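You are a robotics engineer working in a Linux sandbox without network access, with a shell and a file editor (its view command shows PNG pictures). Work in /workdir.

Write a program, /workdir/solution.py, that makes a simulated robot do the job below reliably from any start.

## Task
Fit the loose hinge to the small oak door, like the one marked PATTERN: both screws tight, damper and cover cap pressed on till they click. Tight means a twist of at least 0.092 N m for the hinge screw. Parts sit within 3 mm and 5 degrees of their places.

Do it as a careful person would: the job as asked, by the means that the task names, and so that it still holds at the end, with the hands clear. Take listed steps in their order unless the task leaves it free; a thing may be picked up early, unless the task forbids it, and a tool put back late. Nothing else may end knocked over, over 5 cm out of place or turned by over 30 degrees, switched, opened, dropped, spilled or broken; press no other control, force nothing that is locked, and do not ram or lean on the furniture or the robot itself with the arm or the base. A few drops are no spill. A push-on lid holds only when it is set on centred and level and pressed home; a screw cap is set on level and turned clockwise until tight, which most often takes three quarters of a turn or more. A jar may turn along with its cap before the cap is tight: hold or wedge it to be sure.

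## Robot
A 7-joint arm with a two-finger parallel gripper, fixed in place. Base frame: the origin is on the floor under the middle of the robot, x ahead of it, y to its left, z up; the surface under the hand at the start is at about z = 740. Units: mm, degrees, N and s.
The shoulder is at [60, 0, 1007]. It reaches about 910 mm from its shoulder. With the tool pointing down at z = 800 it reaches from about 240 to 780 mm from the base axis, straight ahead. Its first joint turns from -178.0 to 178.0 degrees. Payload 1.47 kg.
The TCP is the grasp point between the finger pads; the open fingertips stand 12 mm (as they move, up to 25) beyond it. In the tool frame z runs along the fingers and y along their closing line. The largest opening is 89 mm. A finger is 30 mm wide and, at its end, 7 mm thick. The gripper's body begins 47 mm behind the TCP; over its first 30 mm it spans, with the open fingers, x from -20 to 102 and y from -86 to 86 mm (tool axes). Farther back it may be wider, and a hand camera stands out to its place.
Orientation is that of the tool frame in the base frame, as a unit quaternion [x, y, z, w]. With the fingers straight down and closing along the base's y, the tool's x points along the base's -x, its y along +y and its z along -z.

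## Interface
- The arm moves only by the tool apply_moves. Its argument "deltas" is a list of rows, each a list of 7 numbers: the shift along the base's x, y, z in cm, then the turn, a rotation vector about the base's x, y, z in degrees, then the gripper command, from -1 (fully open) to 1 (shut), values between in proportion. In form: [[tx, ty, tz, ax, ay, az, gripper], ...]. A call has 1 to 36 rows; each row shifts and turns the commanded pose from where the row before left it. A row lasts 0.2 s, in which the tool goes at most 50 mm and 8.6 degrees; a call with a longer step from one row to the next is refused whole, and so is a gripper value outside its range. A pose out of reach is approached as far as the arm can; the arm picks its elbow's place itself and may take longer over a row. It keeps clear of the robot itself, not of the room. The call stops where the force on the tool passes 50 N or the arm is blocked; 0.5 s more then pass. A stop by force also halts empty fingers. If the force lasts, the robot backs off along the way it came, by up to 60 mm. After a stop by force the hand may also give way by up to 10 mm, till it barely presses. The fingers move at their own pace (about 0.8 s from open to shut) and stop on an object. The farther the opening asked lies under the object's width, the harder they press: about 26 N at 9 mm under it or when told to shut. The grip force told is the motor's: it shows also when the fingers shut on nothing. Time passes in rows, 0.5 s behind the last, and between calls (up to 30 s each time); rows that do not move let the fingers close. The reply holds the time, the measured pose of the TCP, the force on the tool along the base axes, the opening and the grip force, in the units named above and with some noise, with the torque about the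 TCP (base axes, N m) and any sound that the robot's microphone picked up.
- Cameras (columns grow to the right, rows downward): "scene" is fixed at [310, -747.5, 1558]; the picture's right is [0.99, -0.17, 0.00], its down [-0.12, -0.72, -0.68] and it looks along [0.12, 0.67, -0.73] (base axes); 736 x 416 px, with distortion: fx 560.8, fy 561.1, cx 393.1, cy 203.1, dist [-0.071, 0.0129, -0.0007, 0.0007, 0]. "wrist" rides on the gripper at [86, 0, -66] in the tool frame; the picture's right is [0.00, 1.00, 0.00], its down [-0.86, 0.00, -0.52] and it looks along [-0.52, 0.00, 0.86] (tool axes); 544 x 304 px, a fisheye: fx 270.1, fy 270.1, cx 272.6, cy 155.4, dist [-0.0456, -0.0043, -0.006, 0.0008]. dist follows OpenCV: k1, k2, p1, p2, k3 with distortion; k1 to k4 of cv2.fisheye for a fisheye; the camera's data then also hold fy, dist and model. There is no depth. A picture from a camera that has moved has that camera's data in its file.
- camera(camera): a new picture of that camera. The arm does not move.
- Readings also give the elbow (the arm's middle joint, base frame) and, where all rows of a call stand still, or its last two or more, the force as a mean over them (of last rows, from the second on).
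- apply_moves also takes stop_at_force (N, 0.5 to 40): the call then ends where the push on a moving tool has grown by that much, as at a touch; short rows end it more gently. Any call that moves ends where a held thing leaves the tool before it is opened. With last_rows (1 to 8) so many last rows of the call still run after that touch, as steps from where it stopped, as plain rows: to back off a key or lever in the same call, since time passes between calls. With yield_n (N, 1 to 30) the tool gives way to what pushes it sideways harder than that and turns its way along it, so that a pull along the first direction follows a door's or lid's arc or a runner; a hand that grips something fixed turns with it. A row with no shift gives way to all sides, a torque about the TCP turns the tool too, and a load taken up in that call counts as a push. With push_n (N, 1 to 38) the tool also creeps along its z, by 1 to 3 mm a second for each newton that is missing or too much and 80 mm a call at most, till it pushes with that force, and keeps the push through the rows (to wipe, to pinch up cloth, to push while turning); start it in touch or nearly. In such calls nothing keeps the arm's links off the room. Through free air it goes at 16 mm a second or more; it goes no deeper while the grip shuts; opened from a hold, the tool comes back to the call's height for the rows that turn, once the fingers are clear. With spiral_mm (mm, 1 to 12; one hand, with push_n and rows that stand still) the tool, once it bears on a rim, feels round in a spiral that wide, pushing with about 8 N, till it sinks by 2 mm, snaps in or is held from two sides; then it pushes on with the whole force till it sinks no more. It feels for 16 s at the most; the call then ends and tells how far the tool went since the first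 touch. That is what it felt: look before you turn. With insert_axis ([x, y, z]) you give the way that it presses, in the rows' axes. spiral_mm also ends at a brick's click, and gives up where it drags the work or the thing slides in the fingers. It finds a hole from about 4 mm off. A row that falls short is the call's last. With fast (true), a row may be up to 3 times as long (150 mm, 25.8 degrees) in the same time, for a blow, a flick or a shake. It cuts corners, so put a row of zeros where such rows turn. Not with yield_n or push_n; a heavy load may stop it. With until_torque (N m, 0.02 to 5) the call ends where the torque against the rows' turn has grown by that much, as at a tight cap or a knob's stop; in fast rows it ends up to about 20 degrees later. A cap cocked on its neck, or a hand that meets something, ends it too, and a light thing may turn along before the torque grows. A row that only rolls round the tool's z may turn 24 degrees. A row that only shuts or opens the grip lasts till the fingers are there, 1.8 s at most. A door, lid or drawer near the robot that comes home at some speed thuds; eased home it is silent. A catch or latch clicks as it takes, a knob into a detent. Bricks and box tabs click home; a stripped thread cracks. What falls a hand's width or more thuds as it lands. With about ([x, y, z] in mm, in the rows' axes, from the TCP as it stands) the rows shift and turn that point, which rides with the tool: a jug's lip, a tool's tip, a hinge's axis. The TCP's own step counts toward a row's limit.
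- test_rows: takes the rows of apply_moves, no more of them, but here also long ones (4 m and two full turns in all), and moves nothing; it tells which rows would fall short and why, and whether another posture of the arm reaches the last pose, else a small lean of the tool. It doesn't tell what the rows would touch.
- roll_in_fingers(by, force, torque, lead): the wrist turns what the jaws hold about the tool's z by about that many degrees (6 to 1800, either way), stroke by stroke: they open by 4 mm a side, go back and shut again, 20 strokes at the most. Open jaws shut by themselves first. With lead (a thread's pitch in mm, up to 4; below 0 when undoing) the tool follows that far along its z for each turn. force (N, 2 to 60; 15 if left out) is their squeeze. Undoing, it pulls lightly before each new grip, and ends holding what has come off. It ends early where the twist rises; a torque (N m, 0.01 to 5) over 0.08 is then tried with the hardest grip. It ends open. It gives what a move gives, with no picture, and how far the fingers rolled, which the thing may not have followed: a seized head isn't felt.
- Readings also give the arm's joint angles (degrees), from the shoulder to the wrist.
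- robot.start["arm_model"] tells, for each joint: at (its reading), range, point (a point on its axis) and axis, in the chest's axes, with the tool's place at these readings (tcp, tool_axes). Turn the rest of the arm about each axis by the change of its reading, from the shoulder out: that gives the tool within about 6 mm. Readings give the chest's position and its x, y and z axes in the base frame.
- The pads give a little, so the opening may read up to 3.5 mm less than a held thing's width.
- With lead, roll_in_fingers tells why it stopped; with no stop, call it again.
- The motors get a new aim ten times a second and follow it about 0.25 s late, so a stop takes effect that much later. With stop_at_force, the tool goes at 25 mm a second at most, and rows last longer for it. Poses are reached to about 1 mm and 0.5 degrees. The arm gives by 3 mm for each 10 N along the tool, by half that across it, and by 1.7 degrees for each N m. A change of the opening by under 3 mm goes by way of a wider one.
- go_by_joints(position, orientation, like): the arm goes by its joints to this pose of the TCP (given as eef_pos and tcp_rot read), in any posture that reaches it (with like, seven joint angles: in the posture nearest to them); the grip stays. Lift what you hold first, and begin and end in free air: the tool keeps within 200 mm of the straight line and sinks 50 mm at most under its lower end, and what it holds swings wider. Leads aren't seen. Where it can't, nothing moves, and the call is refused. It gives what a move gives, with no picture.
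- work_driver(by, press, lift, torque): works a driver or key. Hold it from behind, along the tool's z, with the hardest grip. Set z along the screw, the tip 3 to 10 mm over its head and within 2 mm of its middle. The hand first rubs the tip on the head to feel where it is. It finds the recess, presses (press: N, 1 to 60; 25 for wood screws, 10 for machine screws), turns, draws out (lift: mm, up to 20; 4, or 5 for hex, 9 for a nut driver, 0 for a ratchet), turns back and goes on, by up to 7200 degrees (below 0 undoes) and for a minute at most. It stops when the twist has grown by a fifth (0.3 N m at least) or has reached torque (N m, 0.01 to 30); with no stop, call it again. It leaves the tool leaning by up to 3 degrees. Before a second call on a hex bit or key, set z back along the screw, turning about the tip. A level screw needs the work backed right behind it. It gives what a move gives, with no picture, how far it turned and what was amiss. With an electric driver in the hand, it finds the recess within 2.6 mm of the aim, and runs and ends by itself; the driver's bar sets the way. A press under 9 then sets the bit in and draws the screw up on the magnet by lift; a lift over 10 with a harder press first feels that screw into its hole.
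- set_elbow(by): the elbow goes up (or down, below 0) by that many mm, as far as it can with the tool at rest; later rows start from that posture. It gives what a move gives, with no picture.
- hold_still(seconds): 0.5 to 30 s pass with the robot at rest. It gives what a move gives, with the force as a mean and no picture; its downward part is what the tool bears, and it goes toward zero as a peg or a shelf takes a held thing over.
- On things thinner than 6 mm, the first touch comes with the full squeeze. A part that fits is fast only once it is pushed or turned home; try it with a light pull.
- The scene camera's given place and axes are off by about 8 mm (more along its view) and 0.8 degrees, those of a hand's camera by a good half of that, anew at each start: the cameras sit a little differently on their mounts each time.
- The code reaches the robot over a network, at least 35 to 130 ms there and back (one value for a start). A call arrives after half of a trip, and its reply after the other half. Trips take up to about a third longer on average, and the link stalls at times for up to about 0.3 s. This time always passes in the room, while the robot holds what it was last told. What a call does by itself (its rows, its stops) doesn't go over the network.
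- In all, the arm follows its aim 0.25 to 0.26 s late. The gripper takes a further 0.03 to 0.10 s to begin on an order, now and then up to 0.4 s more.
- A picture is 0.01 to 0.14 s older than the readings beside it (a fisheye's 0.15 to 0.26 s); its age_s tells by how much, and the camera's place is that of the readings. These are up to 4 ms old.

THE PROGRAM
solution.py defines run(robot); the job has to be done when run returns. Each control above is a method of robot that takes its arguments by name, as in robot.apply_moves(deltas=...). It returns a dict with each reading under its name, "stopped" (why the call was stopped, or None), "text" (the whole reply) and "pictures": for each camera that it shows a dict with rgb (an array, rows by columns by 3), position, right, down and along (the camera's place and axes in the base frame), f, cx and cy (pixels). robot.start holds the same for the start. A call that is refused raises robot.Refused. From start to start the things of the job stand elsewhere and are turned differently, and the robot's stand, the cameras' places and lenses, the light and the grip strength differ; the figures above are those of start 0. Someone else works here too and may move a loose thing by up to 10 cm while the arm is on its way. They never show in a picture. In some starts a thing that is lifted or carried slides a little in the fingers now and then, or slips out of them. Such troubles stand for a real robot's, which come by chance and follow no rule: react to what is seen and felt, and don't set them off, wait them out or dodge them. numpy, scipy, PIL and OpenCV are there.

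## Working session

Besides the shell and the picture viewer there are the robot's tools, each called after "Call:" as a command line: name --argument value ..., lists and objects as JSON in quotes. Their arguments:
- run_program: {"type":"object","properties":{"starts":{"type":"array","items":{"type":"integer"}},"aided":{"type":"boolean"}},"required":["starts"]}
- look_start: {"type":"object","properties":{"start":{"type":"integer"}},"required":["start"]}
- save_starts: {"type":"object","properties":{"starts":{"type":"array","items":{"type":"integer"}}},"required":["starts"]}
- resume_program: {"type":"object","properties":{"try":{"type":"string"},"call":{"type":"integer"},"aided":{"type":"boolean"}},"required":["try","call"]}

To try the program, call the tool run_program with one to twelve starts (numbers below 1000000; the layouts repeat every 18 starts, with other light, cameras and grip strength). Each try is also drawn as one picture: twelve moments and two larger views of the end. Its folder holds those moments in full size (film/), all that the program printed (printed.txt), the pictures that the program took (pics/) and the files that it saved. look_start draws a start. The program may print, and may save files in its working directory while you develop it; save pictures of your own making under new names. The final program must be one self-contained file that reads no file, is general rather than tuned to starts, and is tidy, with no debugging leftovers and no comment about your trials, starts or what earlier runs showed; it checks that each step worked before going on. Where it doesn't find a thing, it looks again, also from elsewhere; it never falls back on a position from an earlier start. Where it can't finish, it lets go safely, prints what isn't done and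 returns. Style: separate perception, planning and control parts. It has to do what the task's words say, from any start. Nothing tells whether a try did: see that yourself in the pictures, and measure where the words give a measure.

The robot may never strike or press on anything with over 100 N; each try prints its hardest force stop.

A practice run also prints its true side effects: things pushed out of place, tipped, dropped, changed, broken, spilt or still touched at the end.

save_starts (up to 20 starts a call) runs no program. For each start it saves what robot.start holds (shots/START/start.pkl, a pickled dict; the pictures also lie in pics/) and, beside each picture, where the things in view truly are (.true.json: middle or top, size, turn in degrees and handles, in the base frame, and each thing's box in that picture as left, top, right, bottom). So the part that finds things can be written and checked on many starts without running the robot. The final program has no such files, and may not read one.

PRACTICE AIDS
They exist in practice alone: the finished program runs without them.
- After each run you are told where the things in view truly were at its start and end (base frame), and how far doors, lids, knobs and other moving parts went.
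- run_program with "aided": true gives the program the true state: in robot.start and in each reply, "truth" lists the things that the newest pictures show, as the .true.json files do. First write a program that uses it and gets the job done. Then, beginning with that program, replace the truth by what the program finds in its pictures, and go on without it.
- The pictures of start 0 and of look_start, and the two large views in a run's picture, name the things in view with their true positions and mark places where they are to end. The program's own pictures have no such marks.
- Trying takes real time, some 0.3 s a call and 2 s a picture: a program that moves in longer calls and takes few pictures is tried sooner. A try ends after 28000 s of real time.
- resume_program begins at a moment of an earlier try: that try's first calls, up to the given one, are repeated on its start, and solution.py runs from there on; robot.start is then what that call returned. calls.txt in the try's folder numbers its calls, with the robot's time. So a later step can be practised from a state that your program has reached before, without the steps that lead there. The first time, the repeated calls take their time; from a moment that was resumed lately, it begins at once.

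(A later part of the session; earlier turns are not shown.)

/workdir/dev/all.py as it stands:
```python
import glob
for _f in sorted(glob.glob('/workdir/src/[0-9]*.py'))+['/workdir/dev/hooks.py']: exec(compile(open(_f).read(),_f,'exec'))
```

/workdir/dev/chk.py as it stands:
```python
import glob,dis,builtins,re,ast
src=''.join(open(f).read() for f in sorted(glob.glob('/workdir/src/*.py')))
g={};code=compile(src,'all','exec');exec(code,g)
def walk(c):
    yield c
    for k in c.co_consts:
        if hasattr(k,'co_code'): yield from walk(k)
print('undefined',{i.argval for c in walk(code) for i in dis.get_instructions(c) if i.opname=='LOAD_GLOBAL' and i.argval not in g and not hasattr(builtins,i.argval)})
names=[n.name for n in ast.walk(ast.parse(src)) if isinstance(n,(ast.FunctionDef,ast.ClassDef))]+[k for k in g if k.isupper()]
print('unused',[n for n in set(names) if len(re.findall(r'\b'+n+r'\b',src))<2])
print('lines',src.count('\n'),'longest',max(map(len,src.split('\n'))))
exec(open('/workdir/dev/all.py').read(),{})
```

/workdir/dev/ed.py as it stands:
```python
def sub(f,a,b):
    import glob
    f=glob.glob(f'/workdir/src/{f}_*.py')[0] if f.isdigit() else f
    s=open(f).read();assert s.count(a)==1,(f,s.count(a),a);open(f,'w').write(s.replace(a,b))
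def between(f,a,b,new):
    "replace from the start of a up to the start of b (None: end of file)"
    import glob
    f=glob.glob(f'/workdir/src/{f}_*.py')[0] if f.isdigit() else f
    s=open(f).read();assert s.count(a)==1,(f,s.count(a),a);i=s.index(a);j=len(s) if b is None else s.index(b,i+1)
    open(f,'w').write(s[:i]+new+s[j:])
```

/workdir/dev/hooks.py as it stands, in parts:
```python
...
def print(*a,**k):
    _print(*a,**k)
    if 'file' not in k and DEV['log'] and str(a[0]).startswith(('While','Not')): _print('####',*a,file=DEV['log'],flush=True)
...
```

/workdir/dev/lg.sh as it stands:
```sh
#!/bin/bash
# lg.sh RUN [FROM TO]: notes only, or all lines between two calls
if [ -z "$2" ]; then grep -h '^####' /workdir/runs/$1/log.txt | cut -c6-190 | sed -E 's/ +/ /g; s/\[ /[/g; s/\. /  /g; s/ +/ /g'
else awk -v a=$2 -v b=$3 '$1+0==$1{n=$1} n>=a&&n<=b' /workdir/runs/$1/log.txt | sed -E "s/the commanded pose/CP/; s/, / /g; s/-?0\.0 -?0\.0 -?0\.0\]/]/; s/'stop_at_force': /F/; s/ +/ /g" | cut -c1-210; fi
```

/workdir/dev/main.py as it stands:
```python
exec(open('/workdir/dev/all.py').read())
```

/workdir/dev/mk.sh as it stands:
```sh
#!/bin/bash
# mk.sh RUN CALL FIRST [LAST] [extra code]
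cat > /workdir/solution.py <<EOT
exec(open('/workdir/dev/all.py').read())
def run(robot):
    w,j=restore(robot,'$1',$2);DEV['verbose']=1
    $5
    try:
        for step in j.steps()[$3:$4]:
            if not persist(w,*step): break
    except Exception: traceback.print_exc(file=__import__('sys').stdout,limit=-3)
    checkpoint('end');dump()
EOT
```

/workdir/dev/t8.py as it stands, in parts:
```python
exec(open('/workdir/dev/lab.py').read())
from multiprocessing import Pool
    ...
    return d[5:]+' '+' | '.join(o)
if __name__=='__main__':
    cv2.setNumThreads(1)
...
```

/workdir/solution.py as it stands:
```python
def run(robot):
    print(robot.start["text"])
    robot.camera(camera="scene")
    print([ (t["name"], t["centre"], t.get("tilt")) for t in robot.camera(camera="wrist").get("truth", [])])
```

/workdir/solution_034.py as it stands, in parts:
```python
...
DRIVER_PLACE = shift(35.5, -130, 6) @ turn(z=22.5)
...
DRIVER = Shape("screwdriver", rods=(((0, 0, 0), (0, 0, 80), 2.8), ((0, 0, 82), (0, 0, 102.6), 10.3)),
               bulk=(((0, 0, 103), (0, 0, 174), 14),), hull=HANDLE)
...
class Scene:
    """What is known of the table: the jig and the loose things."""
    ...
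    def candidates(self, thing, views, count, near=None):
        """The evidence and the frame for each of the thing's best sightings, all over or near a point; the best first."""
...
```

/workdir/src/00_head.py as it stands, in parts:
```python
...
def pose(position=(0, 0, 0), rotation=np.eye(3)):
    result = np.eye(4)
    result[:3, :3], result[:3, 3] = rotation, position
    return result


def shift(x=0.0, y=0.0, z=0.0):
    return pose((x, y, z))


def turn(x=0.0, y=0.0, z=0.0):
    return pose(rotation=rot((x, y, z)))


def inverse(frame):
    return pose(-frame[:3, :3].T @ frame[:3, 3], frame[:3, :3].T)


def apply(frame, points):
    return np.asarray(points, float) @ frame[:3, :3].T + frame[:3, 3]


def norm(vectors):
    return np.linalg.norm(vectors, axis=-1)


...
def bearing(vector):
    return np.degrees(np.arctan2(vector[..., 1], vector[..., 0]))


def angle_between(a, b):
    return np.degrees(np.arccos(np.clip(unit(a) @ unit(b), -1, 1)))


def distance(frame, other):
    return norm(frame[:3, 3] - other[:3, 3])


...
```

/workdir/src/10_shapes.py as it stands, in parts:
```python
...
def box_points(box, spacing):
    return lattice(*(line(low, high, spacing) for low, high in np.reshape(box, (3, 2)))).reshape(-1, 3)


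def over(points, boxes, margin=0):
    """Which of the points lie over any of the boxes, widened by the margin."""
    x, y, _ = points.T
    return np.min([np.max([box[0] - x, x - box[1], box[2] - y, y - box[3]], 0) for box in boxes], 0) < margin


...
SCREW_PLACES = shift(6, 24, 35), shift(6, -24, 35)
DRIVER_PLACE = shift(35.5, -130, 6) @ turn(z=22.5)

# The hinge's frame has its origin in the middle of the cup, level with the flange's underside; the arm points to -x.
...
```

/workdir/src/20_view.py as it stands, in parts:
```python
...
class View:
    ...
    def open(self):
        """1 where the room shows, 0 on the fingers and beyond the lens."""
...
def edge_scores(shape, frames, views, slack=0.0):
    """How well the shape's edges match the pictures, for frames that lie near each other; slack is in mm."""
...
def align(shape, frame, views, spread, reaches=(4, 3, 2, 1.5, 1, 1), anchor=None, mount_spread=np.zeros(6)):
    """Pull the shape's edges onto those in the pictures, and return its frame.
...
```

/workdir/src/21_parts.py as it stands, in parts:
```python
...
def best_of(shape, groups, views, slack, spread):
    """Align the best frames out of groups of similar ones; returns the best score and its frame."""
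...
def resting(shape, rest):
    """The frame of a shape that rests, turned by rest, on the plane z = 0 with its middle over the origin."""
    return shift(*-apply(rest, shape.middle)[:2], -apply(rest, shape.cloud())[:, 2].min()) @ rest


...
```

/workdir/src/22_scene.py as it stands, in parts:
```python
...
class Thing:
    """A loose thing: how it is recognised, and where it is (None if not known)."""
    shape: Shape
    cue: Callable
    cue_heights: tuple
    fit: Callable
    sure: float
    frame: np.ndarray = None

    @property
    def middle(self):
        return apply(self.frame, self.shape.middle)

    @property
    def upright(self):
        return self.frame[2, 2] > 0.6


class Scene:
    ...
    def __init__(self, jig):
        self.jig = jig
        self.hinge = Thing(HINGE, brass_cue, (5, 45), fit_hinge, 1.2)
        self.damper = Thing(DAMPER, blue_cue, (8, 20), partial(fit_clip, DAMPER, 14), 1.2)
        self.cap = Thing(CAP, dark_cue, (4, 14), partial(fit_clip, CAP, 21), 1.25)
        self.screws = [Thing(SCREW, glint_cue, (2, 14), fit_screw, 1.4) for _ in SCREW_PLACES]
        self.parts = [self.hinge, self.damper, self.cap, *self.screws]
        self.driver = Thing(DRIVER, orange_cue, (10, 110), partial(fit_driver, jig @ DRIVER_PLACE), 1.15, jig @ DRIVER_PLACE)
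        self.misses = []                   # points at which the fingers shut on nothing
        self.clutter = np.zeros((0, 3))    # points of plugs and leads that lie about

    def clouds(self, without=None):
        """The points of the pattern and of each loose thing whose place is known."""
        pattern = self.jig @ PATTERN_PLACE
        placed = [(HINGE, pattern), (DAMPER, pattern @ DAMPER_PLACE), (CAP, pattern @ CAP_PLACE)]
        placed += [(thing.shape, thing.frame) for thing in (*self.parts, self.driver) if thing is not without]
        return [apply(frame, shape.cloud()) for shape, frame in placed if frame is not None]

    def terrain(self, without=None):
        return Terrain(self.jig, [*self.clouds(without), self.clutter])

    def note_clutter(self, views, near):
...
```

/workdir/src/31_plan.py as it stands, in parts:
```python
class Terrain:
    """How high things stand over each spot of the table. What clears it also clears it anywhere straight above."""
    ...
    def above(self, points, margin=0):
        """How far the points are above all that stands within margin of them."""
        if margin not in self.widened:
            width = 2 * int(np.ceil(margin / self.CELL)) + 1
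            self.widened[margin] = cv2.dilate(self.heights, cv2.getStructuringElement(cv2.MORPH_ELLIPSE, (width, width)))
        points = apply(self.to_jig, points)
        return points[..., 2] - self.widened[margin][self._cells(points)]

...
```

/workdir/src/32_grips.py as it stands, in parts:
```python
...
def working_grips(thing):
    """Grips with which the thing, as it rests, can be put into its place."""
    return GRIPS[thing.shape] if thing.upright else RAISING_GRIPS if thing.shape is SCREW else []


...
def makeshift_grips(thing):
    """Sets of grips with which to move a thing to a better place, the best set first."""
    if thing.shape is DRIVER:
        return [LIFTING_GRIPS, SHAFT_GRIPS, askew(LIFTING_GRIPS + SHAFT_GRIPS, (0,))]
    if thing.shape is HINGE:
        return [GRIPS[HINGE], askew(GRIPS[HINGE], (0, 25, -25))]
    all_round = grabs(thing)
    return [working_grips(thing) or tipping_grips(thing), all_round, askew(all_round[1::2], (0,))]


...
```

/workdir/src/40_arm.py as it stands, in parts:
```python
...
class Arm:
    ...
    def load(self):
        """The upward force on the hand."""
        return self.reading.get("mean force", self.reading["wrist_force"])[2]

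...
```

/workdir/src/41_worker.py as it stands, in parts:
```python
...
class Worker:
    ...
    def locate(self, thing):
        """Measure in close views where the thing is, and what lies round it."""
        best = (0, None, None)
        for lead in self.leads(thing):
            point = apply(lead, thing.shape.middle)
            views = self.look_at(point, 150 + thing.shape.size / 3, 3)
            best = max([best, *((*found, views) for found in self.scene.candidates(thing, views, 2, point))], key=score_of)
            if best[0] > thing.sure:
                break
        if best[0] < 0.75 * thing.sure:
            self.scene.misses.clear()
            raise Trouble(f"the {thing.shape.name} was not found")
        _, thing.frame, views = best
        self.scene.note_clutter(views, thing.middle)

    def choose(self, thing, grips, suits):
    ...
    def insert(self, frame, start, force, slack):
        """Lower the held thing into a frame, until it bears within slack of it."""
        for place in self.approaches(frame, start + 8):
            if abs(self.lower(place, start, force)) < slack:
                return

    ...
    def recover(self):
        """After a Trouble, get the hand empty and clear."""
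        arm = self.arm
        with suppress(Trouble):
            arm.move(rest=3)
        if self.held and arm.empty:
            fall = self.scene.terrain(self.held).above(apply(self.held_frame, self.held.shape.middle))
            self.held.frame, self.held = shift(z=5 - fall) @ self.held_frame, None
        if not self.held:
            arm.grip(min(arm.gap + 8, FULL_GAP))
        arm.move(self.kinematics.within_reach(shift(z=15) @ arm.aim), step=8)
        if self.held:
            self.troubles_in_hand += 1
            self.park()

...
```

```bash
cd /workdir && cp solution_034.py solution.py && cat src/21_parts.py
```

```text
def disc(radius, thickness=-1):
    size = int(np.ceil(radius))
    return cv2.circle(np.zeros((2 * size + 1,) * 2, np.uint8), (size, size), int(round(radius)), 1, thickness)


def brass_cue(colours, scale):
    """A small yellow spot with grey all round it: the adjusting screw on the hinge's arm."""
    yellow = blur(colours[..., 1], 0.8 * scale)
    return (yellow - cv2.dilate(yellow, disc(6.5 * scale, 1))) / 0.12


def blue_cue(colours, scale):
    return blur(np.clip((-colours[..., 1] - colours[..., 2] - 0.2) / 0.25, 0, 1), 6 * scale)


def orange_cue(colours, scale):
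    return blur(np.clip(np.minimum(colours[..., 2] - 0.38, colours[..., 1] - 0.15) / 0.12, 0, 1), 11 * scale)


def patches(image, length):
    """What is left of the image without all that runs on straight for the given length."""
    size, background = int(length / 2), 0
    for angle in np.radians(np.arange(0, 180, 15)):
        end = np.rint(size * np.array([np.cos(angle), np.sin(angle)])).astype(int)
        bar = cv2.line(np.zeros((2 * size + 1,) * 2, np.uint8), size - end, size + end, 1)
        background = np.maximum(background, cv2.morphologyEx(image, cv2.MORPH_OPEN, bar))
    return np.maximum(image - background, 0)


def greyness(colours):
    return np.clip((0.25 - norm(colours[..., 1:])) / 0.1, 0, 1)


def dark_cue(colours, scale):
    """A grey patch of the cap's size that is darker than the surface round it."""
    dark = patches(6 - blur(colours[..., 0], scale), 52 * scale)
    return 1.5 * blur(np.minimum(dark / 0.3, 1) * greyness(colours), 7 * scale)


def glint_cue(colours, scale):
    """A small patch of fine grey detail."""
    detail = blur(norm(colours - blur(colours, 1.5 * scale)), 1.5 * scale)
    return blur(np.clip((patches(detail, 26 * scale) - 0.005) / 0.04, 0, 1.5) * greyness(colours), 2.5 * scale)


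def spot(views, cue, heights, plausible):
    """Points that stand out by the cue in several views, best first, with their votes."""
    maps, points = [], []
    for view in views:
        scale = view.focal[0] * -view.frame[2, 2] / (view.eye[2] - heights[0] - 10)
        response = (cue(view.true_colours, scale) * view.open).astype(np.float32)
        rows, columns = np.nonzero((response == cv2.dilate(response, np.ones((9, 9)))) & (response > 0.1))
        best = np.argsort(-response[rows, columns])[:60]
        rays = view.rays(np.vstack([np.c_[columns[best], rows[best]], view.centre]))
        points.append(view.eye + rays[:, None] * ((heights - view.eye[2]) / rays[:, 2:])[..., None])
        maps.append(np.clip(response, 0, 1))
    points = np.concatenate(points).reshape(-1, 3)
    points = points[plausible(points)]
    weights = np.array([view.sample(view.open, points) * view.scale(points) ** 2 for view in views])
    weights /= weights.max(0) + 1e-9
    values = np.sqrt([view.sample(response, points) for view, response in zip(views, maps)])
    votes = ((weights * values).sum(0) / np.maximum(weights.sum(0) + 0.2, 2)) ** 2
    found = []
    while len(found) < 8 and votes.max(initial=0) > 0.06:
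        found.append((points[votes.argmax()], votes.max()))
        votes[norm((points - found[-1][0])[:, :2]) < 14] = 0
    return found


def table_tint(views, jig):
    """The tint that the bare table has in these pictures."""
    points = apply(jig, box_points((-250, 300, -100, 400, 0, 0), 20))
    points = points[Terrain(jig).above(points, 30) > -1]
    tints = np.concatenate([view.sample(view.colours, points)[view.sample(view.open, points) == 1] for view in views])
    return np.median(tints, 0) * np.float32([0, 1, 1])


def best_views(views, point, terrain, count=5):
    """The nearest views that have the point in sight."""
    clear = [view for view in views if view.sample(view.open, point) > 0.5
             and terrain.above(line(point + 5 * Z, view.eye, 4)).min() > 0]
    return sorted(clear, key=lambda view: -view.scale(point))[:count]


def best_of(shape, groups, views, slack, spread):
    """Align the best frames out of groups of similar ones; returns the best score and its frame."""
    scores = [edge_scores(shape, frames, views, slack) for frames in groups]
    results = []
    for index in np.argsort([-score.max() for score in scores])[:4]:
        frame = align(shape, groups[index][scores[index].argmax()], views, spread, np.linspace(1 + 2 * slack, 1, 5))
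        results.append((edge_scores(shape, [frame], views)[0], frame))
    return max(results, key=score_of)


def fit_hinge(views, brass, _floor):
    """The hinge's score and frame, given the place of its brass screw."""
    leans = [turn(z=yaw) @ turn(y=pitch) @ turn(x=roll) @ shift(50, 0, -21.4)
             for yaw in (-4, 0, 4) for pitch in (10, 0, -8, -16, -26) for roll in range(-36, 37, 12)]
    groups = [pose(brass) @ turn(z=heading) @ np.array(leans) for heading in range(0, 360, 12)]
    return best_of(HINGE, groups, views, 1.2, (3, 3, 3, 10, 10, 5))


def fit_driver(stand, views, handle, _floor):
    """The screwdriver's score and frame, given a point in its handle: in the stand, or else fallen over."""
    *aside, height = apply(inverse(stand), handle)
    if norm(aside) < 18 and height > 105:
        return 1, align(DRIVER, stand, views, (0.2, 0.2, 0, 1.5, 1.5, 10), (8, 6, 4, 3, 2, 1), stand @ shift(z=30))
    leans = [turn(y=lean) @ shift(x, y, -z) for lean in range(50, 116, 4) for x in (-8, 0, 8) for y in (-3, 0, 3)
             for z in range(115, 166, 10)]
    groups = np.array([pose(handle) @ turn(z=heading) @ np.array(leans) for heading in range(0, 360, 4)])
    frame = max((best_of(DRIVER, third, views, 2, (8, 8, 8, 5, 5, 5)) for third in np.split(groups, 3)), key=score_of)[1]
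    frame = pose(frame[:3, 3]) @ turn(z=bearing(frame[:3, 2])) @ turn(y=angle_between(frame[:3, 2], Z))
    return edge_scores(DRIVER, [frame], views)[0], frame


def resting(shape, rest):
    """The frame of a shape that rests, turned by rest, on the plane z = 0 with its middle over the origin."""
    return shift(*-apply(rest, shape.middle)[:2], -apply(rest, shape.cloud())[:, 2].min()) @ rest


def level_shifts(radius, step):
    return np.array([pose(offset) for offset in box_points((-radius, radius) * 2 + (0, 0), step)[::2]])


def fit_clip(shape, radius, views, point, floor):
    """The score and frame of the damper or cap that rests on a level floor within radius of the point."""
    feet = level_shifts(radius, radius / 7) @ shift(*point[:2], floor)
    rests = [resting(shape, rest) for rest in RESTS[shape]]
    groups = [feet @ turn(z=heading) @ rest for rest in rests for heading in range(0, 360, 10)]
    return best_of(shape, groups, views, radius / 14, (3, 3, 0, 0, 0, 10))


SCREW_CORE = np.concatenate([circle(Z, radius, 2)[0] + height * Z for height, radius in (
    (-13.5, 1.8), (-11, 1.8), (-8.5, 1.8), (-6, 1.8), (-3.5, 1.8), (-1, 3.9), (0, 3.9), (1, 3.7), (1.5, 2))])


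def screw_scorer(views, point):
    """Scores frames near the point by their edges and by the shine of bare metal, which a shadow lacks."""
    shines = []
    for view in views:
        bright = cv2.morphologyEx(view.colours[..., 0], cv2.MORPH_TOPHAT, disc(5 * view.scale(point)))
        shines.append(np.clip((bright - 0.03) / 0.2, 0, 1) * greyness(view.true_colours) * view.open)

    def scores(frames, slack=0.3):
        cores = np.array([apply(frame, SCREW_CORE) for frame in frames])
        shine = np.mean([view.sample(image, cores).mean(1) for view, image in zip(views, shines)], 0)
        return edge_scores(SCREW, frames, views, slack) + shine

    return scores


def fit_screw(views, point, floor):
    """The score and frame of a screw that stands or lies on a level floor near the point."""
    scores, feet = screw_scorer(views, point), level_shifts(8.5, 1.4) @ shift(*point[:2], floor)

    def best(frames):
        return max(zip(scores(frames), frames), key=score_of)

    def polished(frame):
        anchor = pose(apply(frame, SCREW.middle))
        return best(np.concatenate([level_shifts(1.2, 0.35) @ anchor @ turn(z=yaw) @ inverse(anchor) @ frame
                                    for yaw in (-6, -3, 0, 3, 6)]))

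    standing = best(feet @ resting(SCREW, turn()))
    lying = max((best(feet @ turn(z=heading) @ resting(SCREW, SCREW_LYING)) for heading in range(0, 360, 10)), key=score_of)
    return max(polished(standing[1]), polished(lying[1]), key=score_of)
```

```bash
cd /workdir && cat src/20_view.py; cat dev/ed.py
```

```text
# ======================================================================================================================
# Perception
# ======================================================================================================================

def blur(image, sigma):
    return cv2.GaussianBlur(image, (0, 0), sigma)


def pick(image, pixels):
    """The image's values at pixel positions; zero outside of it."""
    flat = pixels.reshape(-1, 2).astype(np.float32)
    rows = np.pad(flat, ((0, 1024 - len(flat) % 1024), (0, 0))).reshape(-1, 1024, 2)
    values = cv2.remap(image, rows, None, cv2.INTER_LINEAR).reshape(-1, *image.shape[2:])
    return values[:len(flat)].reshape(pixels.shape[:-1] + image.shape[2:])


def doubled(directions):
    """Unit directions in a picture with their angle doubled, which makes opposite ones alike."""
    return np.stack([directions[..., 0] ** 2 - directions[..., 1] ** 2, 2 * directions.prod(-1)], -1)


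class Camera:
    """What is learnt about a camera on the way: its true mount, and the tint that it gives the grey table."""

    def __init__(self):
        self.mount, self.tint = CAMERA_MOUNT, np.zeros(3, np.float32)


class View:
    """A picture with its camera; for the hand's camera also the tool's pose and the finger gap."""

    def __init__(self, picture, camera, tcp=None, gap=None):
        self.rgb, self.camera, self.gap, self.softened = picture["rgb"], camera, gap, {}
        self.focal, self.centre = np.array([picture["f"], picture["fy"]]), np.array([picture["cx"], picture["cy"]])
        self.distortion, self.fisheye = np.array(picture["dist"]), picture["model"] == "fisheye"
        axes = rot(rotvec(np.array([picture["right"], picture["down"], picture["along"]]).T))
        self.tool = pose(picture["position"], axes) @ inverse(CAMERA_MOUNT)
        if tcp is not None:
            self.tool[:3, 3] = tcp

    @property
    def frame(self):
        return self.tool @ self.camera.mount

    @property
    def eye(self):
        return self.frame[:3, 3]

    def pixels(self, points):
        """Where points given in the camera's own frame show."""
        k, sideways = self.distortion, points[..., :2]
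        radius = np.hypot(points[..., :1], points[..., 1:2]) + 1e-9
        angle = np.minimum(np.arctan2(radius, points[..., 2:]), 1.3)
        if self.fisheye:
            ideal = sideways * (angle / radius * np.polyval([*k[::-1], 1], angle ** 2))
        else:
            flat, square = sideways * np.tan(angle) / radius, np.tan(angle) ** 2
            ideal = flat * (np.polyval([k[4], k[1], k[0], 1], square) + 2 * flat @ k[[3, 2], None]) + square * k[[3, 2]]
        return ideal * self.focal + self.centre

    def project(self, points):
        return self.pixels(apply(inverse(self.frame), points))

    def rays(self, pixels):
        """The directions in which the hand's camera sees these pixels."""
        flat = cv2.fisheye.undistortPoints(((pixels - self.centre) / self.focal)[None], np.eye(3), self.distortion)[0]
        return np.c_[flat, np.ones(len(flat))] @ self.frame[:3, :3].T

    def sample(self, image, points):
        return pick(image, self.project(points))

    def scale(self, point):
        """Pixels per mm at a point."""
        return self.focal[0] / norm(point - self.eye)

    @cached_property
    def open(self):
        """1 where the room shows, 0 on the fingers and beyond the lens."""
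        mask = np.full(self.rgb.shape[:2], not self.fisheye, np.uint8)
        if self.fisheye:
            cv2.circle(mask, np.rint(self.centre).astype(int), int(0.99 * self.focal[0]), 1, -1)
            for box in finger_boxes(self.gap):
                corners = self.pixels(apply(inverse(self.camera.mount), box_points(box, 15)))
                cv2.fillConvexPoly(mask, cv2.convexHull(np.rint(corners).astype(np.int32)), 0)
        return cv2.erode(mask, np.ones((3, 3)), borderValue=0).astype(np.float32)

    @cached_property
    def colours(self):
        """Logarithmic brightness, yellowness and redness."""
        red, green, blue = np.log(blur(self.rgb.astype(np.float32), 0.6) + 12).transpose(2, 0, 1)
        return np.dstack([(red + green + blue) / 3, green - blue, red - green])

    @property
    def true_colours(self):
        return self.colours - self.camera.tint

    @cached_property
    def edges(self):
        """The doubled direction across the edge at each pixel, scaled by how much it stands out from its neighbours."""
        along_x, along_y = (cv2.Scharr(self.colours, -1, *order, scale=1 / 32) for order in ((1, 0), (0, 1)))
        strength = (along_x ** 2 + along_y ** 2).sum(2)
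        field = np.dstack([(along_x ** 2 - along_y ** 2).sum(2), 2 * (along_x * along_y).sum(2)])
        return field * (self.open / np.sqrt((strength + 2e-4) * (blur(strength, 2.5) + 4e-4)))[..., None]

    def soft_edges(self, sigma):
        sigma = round(2 * sigma) / 2
        if sigma not in self.softened:
            self.softened[sigma] = blur(self.edges, sigma) * (1 + sigma ** 2) ** 0.5 if sigma else self.edges
        return self.softened[sigma]


def nudge(frame, step, anchor):
    """The frame shifted by step[:3] and turned by step[3:6], along the anchor's axes and about its origin."""
    return anchor @ pose(step[:3], rot(step[3:6])) @ inverse(anchor) @ frame


def traced(shape, frame, view):
    """The shape's edge points in sight, their pixels and the directions across the edges in the picture."""
    points, directions = shape.outline(apply(inverse(frame), view.eye))
    pixels = view.project(apply(frame, points))
    across = unit(view.project(apply(frame, points + 0.1 * directions)) - pixels) @ [[0, 1], [-1, 0]]
    shown = pick(view.open, pixels) > 0.5
    return points[shown], pixels[shown], across[shown]


def edge_scores(shape, frames, views, slack=0.0):
    """How well the shape's edges match the pictures, for frames that lie near each other; slack is in mm."""
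    frames = np.asarray(frames)
    middle, total, count = frames[len(frames) // 2], np.zeros(len(frames)), 20
    for view in views:
        points, _, across = traced(shape, middle, view)
        field = view.soft_edges(slack * view.scale(middle[:3, 3]))
        seen = inverse(view.frame) @ frames
        pixels = view.pixels(points @ seen[:, :3, :3].transpose(0, 2, 1) + seen[:, None, :3, 3])
        total += np.einsum("fpk,pk->f", pick(field, pixels), doubled(across))
        count += len(points)
    return total / count


def match_edges(shape, frame, view, reach):
    """For each edge point, the picture's edge within about reach pixels: points, normals, line offsets and weights."""
    points, pixels, across = traced(shape, frame, view)
    steps = np.arange(-2 * reach - 1, 2 * reach + 1.1, 0.5)
    profile = np.einsum("psk,pk->ps", pick(view.edges, pixels[:, None] + steps[:, None] * across[:, None]), doubled(across))
    before, here, after = profile[:, :-4], profile[:, 2:-2], profile[:, 4:]
    peaks = np.minimum(here, 1.2) * (here >= np.maximum(profile[:, 1:-3], profile[:, 3:-1])) * (here > 0.15)
    best = np.arange(len(points)), np.argmax(peaks * np.exp(-0.5 * (steps[2:-2] / reach) ** 2), 1)
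    between = np.clip((after - before) / np.maximum(4 * here - 2 * after - 2 * before, 1e-3), -0.5, 0.5)
    return points, across, (pixels * across).sum(1) + steps[2:-2][best[1]] + between[best], peaks[best]


def align(shape, frame, views, spread, reaches=(4, 3, 2, 1.5, 1, 1), anchor=None, mount_spread=np.zeros(6)):
    """Pull the shape's edges onto those in the pictures, and return its frame.

    The spreads say how far the frame (see nudge) and the camera's mount may be off; the camera takes the better mount.
    """
    anchor = pose(apply(frame, shape.middle)) if anchor is None else anchor
    spread = np.r_[spread, mount_spread]
    free, step = np.flatnonzero(spread), np.zeros(12)

    def seen_as(view, step):
        return nudge(nudge(frame, step, anchor), step[6:], view.frame)

    def errors(step):
        return np.concatenate([(view.project(apply(seen_as(view, step), points)) * across).sum(1) - offsets
                               for view, (points, across, offsets, _) in zip(views, matches)])

    for reach in reaches:
        matches = [match_edges(shape, seen_as(view, step), view, reach) for view in views]
        trust, error = np.concatenate([match[3] for match in matches]), errors(step)
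        slopes = np.stack([(errors(step + 0.01 * np.eye(12)[k]) - error) / 0.01 for k in free], 1)
        change = np.zeros(len(free))
        for _ in range(4):
            weighted = slopes.T * trust / (1 + ((error + slopes @ change) / (0.6 * reach)) ** 2) / 2
            change = -np.linalg.solve(weighted @ slopes + np.diag(spread[free] ** -2.0),
                                      weighted @ error + step[free] / spread[free] ** 2)
        step[free] += change
    views[0].camera.mount = views[0].camera.mount @ inverse(pose(step[6:9], rot(step[9:])))
    return nudge(frame, step, anchor)


def guess_jig(views):
    """The two likeliest frames of the jig, from the colours of its pine frame and its oak door seen from above."""
    cell, half, centre = 6.0, 56, np.array([30.0, 95, 0])
    ground = lattice(*[np.arange(-1200, 1200, cell)] * 2, [TABLE_HEIGHT + 22])[:, :, 0]
    tints, cover = 0, 0.3
    for view in views:
        shown = view.sample(view.open, ground)
        tint = view.sample(blur(view.colours, 1), ground)[..., 1:] * (shown[..., None] * np.float32([1, 1.5]))
        tints += np.clip(tint - blur(tint, 12) * (shown / (blur(shown, 12) + 1e-3))[..., None], -0.25, 0.25)
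        cover += shown[..., None]
    x, y = np.moveaxis(lattice(*[np.arange(-half, half + 1) * cell] * 2) + centre[:2], -1, 0)
    template = np.zeros((*x.shape, 2), np.float32)
    for box in JIG.boxes[::-1]:
        template[(x > box[0]) & (x < box[1]) & (y > box[2]) & (y < box[3])] = (0.35, 0.5) if box is JIG.boxes[0] else (0.55, 0.35)
    template = blur(template, 0.8) - blur(template, 5)
    found = []
    for heading in range(0, 360, 4):
        turned = cv2.warpAffine(template, cv2.getRotationMatrix2D((half, half), heading, 1), x.shape)
        _, score, _, (column, row) = cv2.minMaxLoc(cv2.matchTemplate(tints / cover, turned, cv2.TM_CCORR))
        place = shift(*ground[row + half, column + half, :2], TABLE_HEIGHT)
        found.append((score, place @ turn(z=heading) @ pose(-centre)))
    frames = [frame for _, frame in sorted(found, key=score_of, reverse=True)]
    return frames[0], next(frame for frame in frames if angle_between(frame[:3, 0], frames[0][:3, 0]) > 25)


def find_jig(views):
    """The jig's frame, the correction of the camera's mount, and how well the edges match with both."""
    results = []
    for guess in guess_jig(views):
        frames = [nudge(guess, (x, y, 0, 0, 0, heading), guess @ pose(JIG.middle))
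                  for x, y, heading in itertools.product(range(-15, 16, 5), range(-15, 16, 5), (-3, -1.5, 0, 1.5, 3))]
        results += zip(edge_scores(JIG, frames, views, slack=4), frames)
    return calibrate(max(results, key=score_of)[1], views, (8, 6, 4, 3, 2, 1.5, 1))


def calibrate(jig, views, reaches):
    """Fit the jig's frame and the camera's mount together; the camera takes the new mount."""
    jig = align(JIG, jig, views, (10, 10, 5, 0, 0, 3), reaches, mount_spread=(5, 5, 8, 1, 1, 1))
    return jig, edge_scores(JIG, [jig], views)[0]


def sub(f,a,b):
    import glob
    f=glob.glob(f'/workdir/src/{f}_*.py')[0] if f.isdigit() else f
    s=open(f).read();assert s.count(a)==1,(f,s.count(a),a);open(f,'w').write(s.replace(a,b))
def between(f,a,b,new):
    "replace from the start of a up to the start of b (None: end of file)"
    import glob
    f=glob.glob(f'/workdir/src/{f}_*.py')[0] if f.isdigit() else f
    s=open(f).read();assert s.count(a)==1,(f,s.count(a),a);i=s.index(a);j=len(s) if b is None else s.index(b,i+1)
    open(f,'w').write(s[:i]+new+s[j:])
```

```bash
cd /workdir && python3 - <<'EOT'
import sys; sys.path.insert(0,'dev')
from ed import *
sub('10','''DRIVER_PLACE = shift(35.5, -130, 6) @ turn(z=22.5)
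''','''DRIVER_PLACE, STAND_DEPTH = shift(35.5, -130, 6) @ turn(z=22.5), 54
SWAY = (-25, 96, -190, -70, 235, 235)   # covers the screwdriver where it sticks, leaning any way, in the mouth of its stand
''')
sub('22','''    """A loose thing: how it is recognised, and where it is (None if not known)."""''','''    """A loose thing: how it is recognised, where it is (None if not known), and whether it fell since it was last seen."""''')
sub('22','''    frame: np.ndarray = None

''','''    frame: np.ndarray = None
    fell: bool = False

''')
sub('22','''        return Terrain(self.jig, [*self.clouds(without), self.clutter])
''','''        sway = [apply(self.jig, box_points(SWAY, 1.4))] if self.driver.fell else []
        return Terrain(self.jig, [*self.clouds(without), self.clutter, *sway])

    def note_fall(self, thing, frame):
        thing.frame = shift(z=5 - self.terrain(thing).above(apply(frame, thing.shape.middle))) @ frame
        thing.fell = True
''')
sub('22','orange_cue, (10, 110)','orange_cue, (10, 200)')
sub('41','''            fall = self.scene.terrain(self.held).above(apply(self.held_frame, self.held.shape.middle))
            self.held.frame, self.held = shift(z=5 - fall) @ self.held_frame, None
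''','''            self.scene.note_fall(self.held, self.held_frame)
            self.held = None
''')
sub('41','''        _, thing.frame, views = best
''','''        _, thing.frame, views = best
        thing.fell = False
''')
sub('21','''    """The screwdriver's score and frame, given a point in its handle: in the stand, or else fallen over."""
    *aside, height = apply(inverse(stand), handle)
    if norm(aside) < 18 and height > 105:
        return 1, align(DRIVER, stand, views, (0.2, 0.2, 0, 1.5, 1.5, 10), (8, 6, 4, 3, 2, 1), stand @ shift(z=30))
''','''    """The screwdriver's score and frame, given a point in its handle: in the stand, or else fallen over."""
    *aside, height = apply(inverse(stand), handle)
    if height > 105 and norm(aside) < 18 + (height - 105) / 2:
        return 1, driver_in_stand(stand, views)
''')
sub('21','''def fit_driver(''','''def driver_in_stand(stand, views):
    """The frame of the screwdriver that is down in its stand, or stuck on the way in."""
    seated = align(DRIVER, stand, views, (0.2, 0.2, 0, 1.5, 1.5, 10), (8, 6, 4, 3, 2, 1), stand @ shift(z=30))
    depths = np.array([shift(z=-depth) for depth in range(2, STAND_DEPTH - 8, 3)])
    groups = [stand @ shift(z=STAND_DEPTH) @ turn(x, y) @ depths for x, y in itertools.product(range(-21, 22, 3), repeat=2)]
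    score, stuck = best_of(DRIVER, groups, views, 2, (5, 5, 5, 3, 3, 10))
    return stuck if distance(stuck, stand) > 8 and score > edge_scores(DRIVER, [seated], views)[0] + 0.2 else seated


def fit_driver(''')
sub('32','''        return [LIFTING_GRIPS, SHAFT_GRIPS,''','''        return [working_grips(thing) or LIFTING_GRIPS, SHAFT_GRIPS,''')
EOT
python3 dev/chk.py; ls runs/035_start29/state*; dev/lg.sh 035_start29 | grep ==
python3 - <<'EOT'
import pickle,glob
f=sorted(glob.glob('/workdir/runs/035_start29/state_*.pkl'),key=lambda s:int(s.split('_')[-1][:-4]))[3]
st=pickle.load(open(f,'rb'));print(f,st['proud'],st['fast'],st['held'])
EOT
```

```text
undefined set()
unused []
lines 1804 longest 137
runs/035_start29/state_181.pkl
runs/035_start29/state_235.pkl
runs/035_start29/state_324.pkl
runs/035_start29/state_346.pkl
runs/035_start29/state_356.pkl
runs/035_start29/state_388.pkl
runs/035_start29/state_421.pkl
runs/035_start29/state_45.pkl
runs/035_start29/state_81.pkl
[45] == seat the hinge clock 69.1 real 75
[81] == set the first screw clock 122.0 real 110
[181] == set the second screw clock 322.1 real 225
[235] == tighten the screws clock 456.5 real 298
[324] == put the screwdriver back clock 647.1 real 427
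[346] == measure the fixed hinge clock 677.1 real 443
[356] == press the damper on clock 688.4 real 451
[388] == press the cover cap on clock 735.0 real 483
[421] == withdraw clock 781.6 real 515
/workdir/runs/035_start29/state_235.pkl {3: np.float64(1.4840275239224505), 4: np.float64(1.3686991961846786)} [] None
```

```bash
cd /workdir && dev/mk.sh 035_start29 235 3 5 "w.arm.aim=w.arm.tool;w.arm.opening=8;j.fast.add(w.scene.screws[0]);w.scene.note_fall(w.scene.driver,w.scene.jig@DRIVER_PLACE@shift(z=55))"
```

```text
(no output)
```

Call:
resume_program --try "034_start29" --call 373 --aided true

```text
start 29: the program ran to its end; ended at 921 s after 97 calls; force stops 0; side effects: none; picture: runs/037_start29/film.png
truly, at the start (base frame, mm): loose cup hinge middle [641.0, 53.0, 762.0], turned 30.0 degrees; hinge screw middle [561.0, -466.0, 748.0], turned 83.0 degrees; clip-on damper middle [394.0, -200.0, 750.0], turned 167.0 degrees; hinge cover cap middle [401.0, -108.0, 746.0], turned -116.0 degrees; orange cross screwdriver middle [639.0, -405.0, 833.0], turned 0.0 degrees
truly, at the end (base frame, mm): loose cup hinge middle [568.0, -275.0, 776.0], turned -91.0 degrees; hinge screw middle [610.0, -299.0, 768.0], turned 48.0 degrees; hinge screw middle [611.0, -251.0, 768.0], turned 74.0 degrees; clip-on damper middle [394.0, -200.0, 750.0], turned 167.0 degrees; hinge cover cap middle [401.0, -108.0, 746.0], turned -116.0 degrees; orange cross screwdriver middle [642.0, -404.0, 833.0], turned -135.0 degrees; yellow plug middle [612.0, -491.0, 746.0], turned -176.0 degrees; red plug middle [613.0, -550.0, 746.0], turned -135.0 degrees; red link lead middle [555.0, -662.0, 743.0]; red plug middle [616.0, -774.0, 746.0],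 turned 143.0 degrees
[235] == tighten the screws clock 759.0 real 0
[247] examine screwdriver at [  36. -130.   65.] 1.79 [20.4 14.3 -1. ] mid [  54.1 -121.1  133.8] true [  53.4 -121.   132.9] yaw -135 tilt 15
[247] grip screwdriver (array([ -5. ,   0. , 138.7,   0. , -30. ,  -0. ]), 27, 18, 30)
[252] shows screwdriver True 1.05 mid [  54.1 -121.1  133.8] true [  53.4 -121.   132.9] yaw -135 tilt 15
While trying to tighten the screws: the arm did not get there (out of reach).
[262] shows screwdriver True 0.47 mid [  35.4 -130.3  160.5] true [  35.4 -130.   158.9] yaw -135 tilt 1
[264] lower screwdriver 50.1 [-0.21 -0.52] 
[266] lower screwdriver 2.0 [ 0.42 -0.82] 
[282] examine screwdriver at [  36. -130.   95.] 1.83 [23.4  2.3 -0.6] mid [  37.3 -128.6   93. ] true [  37.4 -128.    92.9] yaw -135 tilt 2
[282] grip screwdriver (array([ -0.6,   0.6, 140. , -45. ,  -5. ,  -0. ]), 27, 18, 5)
[288] shows screwdriver True 0.76 mid [  37.3 -128.6   93. ] true [  37.4 -128.    92.9] yaw -135 tilt 2
[298] shows screwdriver True 0.79 mid [  6.5 -23.9 135.2] true [  6.3 -24.  134.9] yaw -96 tilt 0
[300] lower screwdriver 1.8 [-0.25  0.58] 
[304] lower screwdriver 0.8 [-0.12  0.06] 
[308] lower screwdriver 0.1 [ 0.09 -0.49] 
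[310] tight
[310] == put the screwdriver back clock 888.6 real 108
[313] shows screwdriver True 0.90 mid [  35.4 -130.   159.7] true [  35.4 -130.   159.9] yaw -136 tilt 0
[315] lower screwdriver 0.2 [-0.19  0.59] 
[331] examine screwdriver at [  35. -130.   93.] 1.83 [22.9  1.6  0.4] mid [  37.1 -129.6   93. ] true [  37.4 -129.    92.9] yaw -135 tilt 2
[332] == end clock 921.1 real 128
```

```bash
cd /workdir && cp solution_034.py solution.py && cat > dev/t20.py <<'EOT'
import sys; sys.path.insert(0,'/workdir/dev')
from lab import *
from multiprocessing import Pool
def one(run):
    out=[]
    try: V,jig=load(run)
    except Exception as e: return out
    log=[l for l in open(run+'/log.txt') if 'examine screwdriver' in l]
    for l in log:
        c=int(l.split('[')[1].split(']')[0]);views=[v for v in V if v.p['call']<=c][-3:]
        ts=[t for v in views for t in v.truth if 'driver' in t['name']]
        if not ts: continue
        t=ts[0];s=Scene(jig);stand=jig@DRIVER_PLACE
        t0=time.time();r=s.candidates(s.driver,views,2,np.array(t['centre']));dt=time.time()-t0
        if not r: out.append(f'{run[-11:]} {c} none');continue
        sc,fr=r[0]
        out.append('%s %d n%d sc %.2f edge %.2f err %.1f tilt %s %.1fs'%(run[-11:],c,len(r),sc,edge_scores(DRIVER,[fr],views)[0],norm(apply(fr,DRIVER.middle)-t['centre']),t['tilt'],dt))
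    return out
if __name__=='__main__':
    cv2.setNumThreads(1)
    for o in Pool(4).imap(one,sorted(glob.glob('/workdir/runs/03[1235]_*'))):
        print(' | '.join(o))
EOT
nproc; OMP_NUM_THREADS=1 OPENBLAS_NUM_THREADS=1 python3 dev/t20.py
```

```text
2












/032_start1 231 n2 sc 1.70 edge 0.81 err 0.4 tilt 1 6.0s | /032_start1 275 n2 sc 1.51 edge 0.99 err 1.1 tilt 109 18.8s | /032_start1 296 n2 sc 1.20 edge 0.83 err 1.9 tilt 109 15.7s | /032_start1 305 n2 sc 1.30 edge 0.90 err 2.1 tilt 109 18.4s | /032_start1 344 n2 sc 1.28 edge 0.87 err 2.1 tilt 109 14.5s | /032_start1 353 n2 sc 1.30 edge 0.89 err 2.1 tilt 109 8.9s | /032_start1 362 n2 sc 1.26 edge 0.86 err 2.1 tilt 109 8.9s | /032_start1 371 n2 sc 1.29 edge 0.88 err 2.3 tilt 109 8.4s | /032_start1 410 n2 sc 1.20 edge 0.85 err 1.8 tilt 109 8.8s | /032_start1 419 n2 sc 1.18 edge 0.82 err 1.8 tilt 109 9.9s | /032_start1 428 n2 sc 1.29 edge 0.90 err 2.0 tilt 109 10.1s | /032_start1 437 n2 sc 1.19 edge 0.83 err 1.8 tilt 109 9.0s | /032_start1 467 n2 sc 1.69 edge 0.77 err 0.8 tilt 0 2.4s | /032_start1 530 n2 sc 1.70 edge 0.84 err 0.2 tilt 2 2.5s
032_start13 255 n2 sc 1.84 edge 0.78 err 0.2 tilt 1 6.1s | 032_start13 297 n2 sc 1.68 edge 1.05 err 0.9 tilt 90 21.5s | 032_start13 328 n2 sc 1.84 edge 0.80 err 0.3 tilt 2 4.8s
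032_start14 286 n2 sc 1.84 edge 0.77 err 0.7 tilt 1 6.4s | 032_start14 332 n2 sc 1.84 edge 0.81 err 0.5 tilt 1 6.2s
032_start15 236 n2 sc 1.83 edge 0.86 err 0.3 tilt 1 6.3s | 032_start15 286 n2 sc 1.83 edge 0.86 err 1.1 tilt 1 6.2s
032_start16 234 n2 sc 1.84 edge 0.73 err 0.7 tilt 1 6.7s | 032_start16 284 n2 sc 1.84 edge 0.79 err 0.6 tilt 1 6.5s
032_start17 231 n2 sc 1.84 edge 0.87 err 0.3 tilt 1 6.4s | 032_start17 281 n2 sc 1.84 edge 0.79 err 0.4 tilt 1 6.2s
/032_start2 304 n2 sc 1.83 edge 0.78 err 0.5 tilt 1 5.2s | /032_start2 346 n2 sc 1.83 edge 0.75 err 0.4 tilt 0 4.7s
032_start20 300 n2 sc 1.83 edge 0.81 err 0.5 tilt 1 5.3s | 032_start20 346 n2 sc 1.84 edge 0.74 err 0.6 tilt 0 5.0s
/032_start3 218 n2 sc 1.83 edge 0.82 err 0.4 tilt 1 4.6s | /032_start3 321 n2 sc 1.85 edge 0.77 err 1.2 tilt 1 4.8s
/032_start4 269 n2 sc 1.84 edge 0.83 err 0.3 tilt 1 4.8s | /032_start4 321 n2 sc 1.84 edge 0.82 err 0.5 tilt 1 5.0s
/032_start5 288 n2 sc 1.84 edge 0.76 err 0.5 tilt 1 5.3s | /032_start5 334 n2 sc 1.84 edge 0.75 err 0.5 tilt 0 4.8s
/033_start1 1978 n2 sc 1.71 edge 0.80 err 0.3 tilt 1 5.0s | /033_start1 2066 n2 sc 1.71 edge 0.85 err 0.8 tilt 1 5.9s
/033_start3 227 n2 sc 1.83 edge 0.81 err 0.6 tilt 1 5.2s | /033_start3 324 n2 sc 1.84 edge 0.81 err 1.2 tilt 1 7.1s
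/033_start5 220 n2 sc 1.84 edge 0.80 err 0.3 tilt 1 5.6s | /033_start5 320 n2 sc 1.84 edge 0.78 err 0.3 tilt 0 6.5s
035_start22 267 n2 sc 1.82 edge 0.82 err 0.6 tilt 1 6.5s | 035_start22 360 n2 sc 1.82 edge 0.79 err 1.1 tilt 1 6.6s
035_start24 197 n2 sc 1.83 edge 0.78 err 0.0 tilt 1 6.4s | 035_start24 277 n2 sc 1.82 edge 0.79 err 0.2 tilt 1 5.3s
035_start29 247 n2 sc 1.83 edge 0.80 err 0.2 tilt 1 6.4s | 035_start29 345 n2 sc 1.83 edge 0.80 err 0.5 tilt 1 4.9s
```

```bash
cd /workdir && python3 - <<'EOT'
import sys; sys.path.insert(0,'dev')
from ed import *
between('21','def fit_driver(','def resting(','''def fallen_driver(handle, views):
    """The frame of the screwdriver that lies or leans with its handle round a point."""
    leans = [turn(y=lean) @ shift(x, y, -z) for lean in range(50, 116, 4) for x in (-8, 0, 8) for y in (-3, 0, 3)
             for z in range(115, 166, 10)]
    groups = np.array([pose(handle) @ turn(z=heading) @ np.array(leans) for heading in range(0, 360, 4)])
    frame = max((best_of(DRIVER, third, views, 2, (8, 8, 8, 5, 5, 5)) for third in np.split(groups, 3)), key=score_of)[1]
    return pose(frame[:3, 3]) @ turn(z=bearing(frame[:3, 2])) @ turn(y=angle_between(frame[:3, 2], Z))


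def fit_driver(stand, views, handle, _floor):
    """The screwdriver's score and frame, given a point in its handle."""
    *aside, height = apply(inverse(stand), handle)
    standing = height > 105 and norm(aside) < 18 + (height - 105) / 2
    frame = driver_in_stand(stand, views) if standing else fallen_driver(handle, views)
    return edge_scores(DRIVER, [frame], views)[0], frame


''')
EOT
python3 dev/chk.py; cp dev/main.py solution.py; df -h /workdir | tail -1
```

```text
undefined set()
unused []
lines 1808 longest 137
/dev/vda        252G  5.1G   77G   7% /
```

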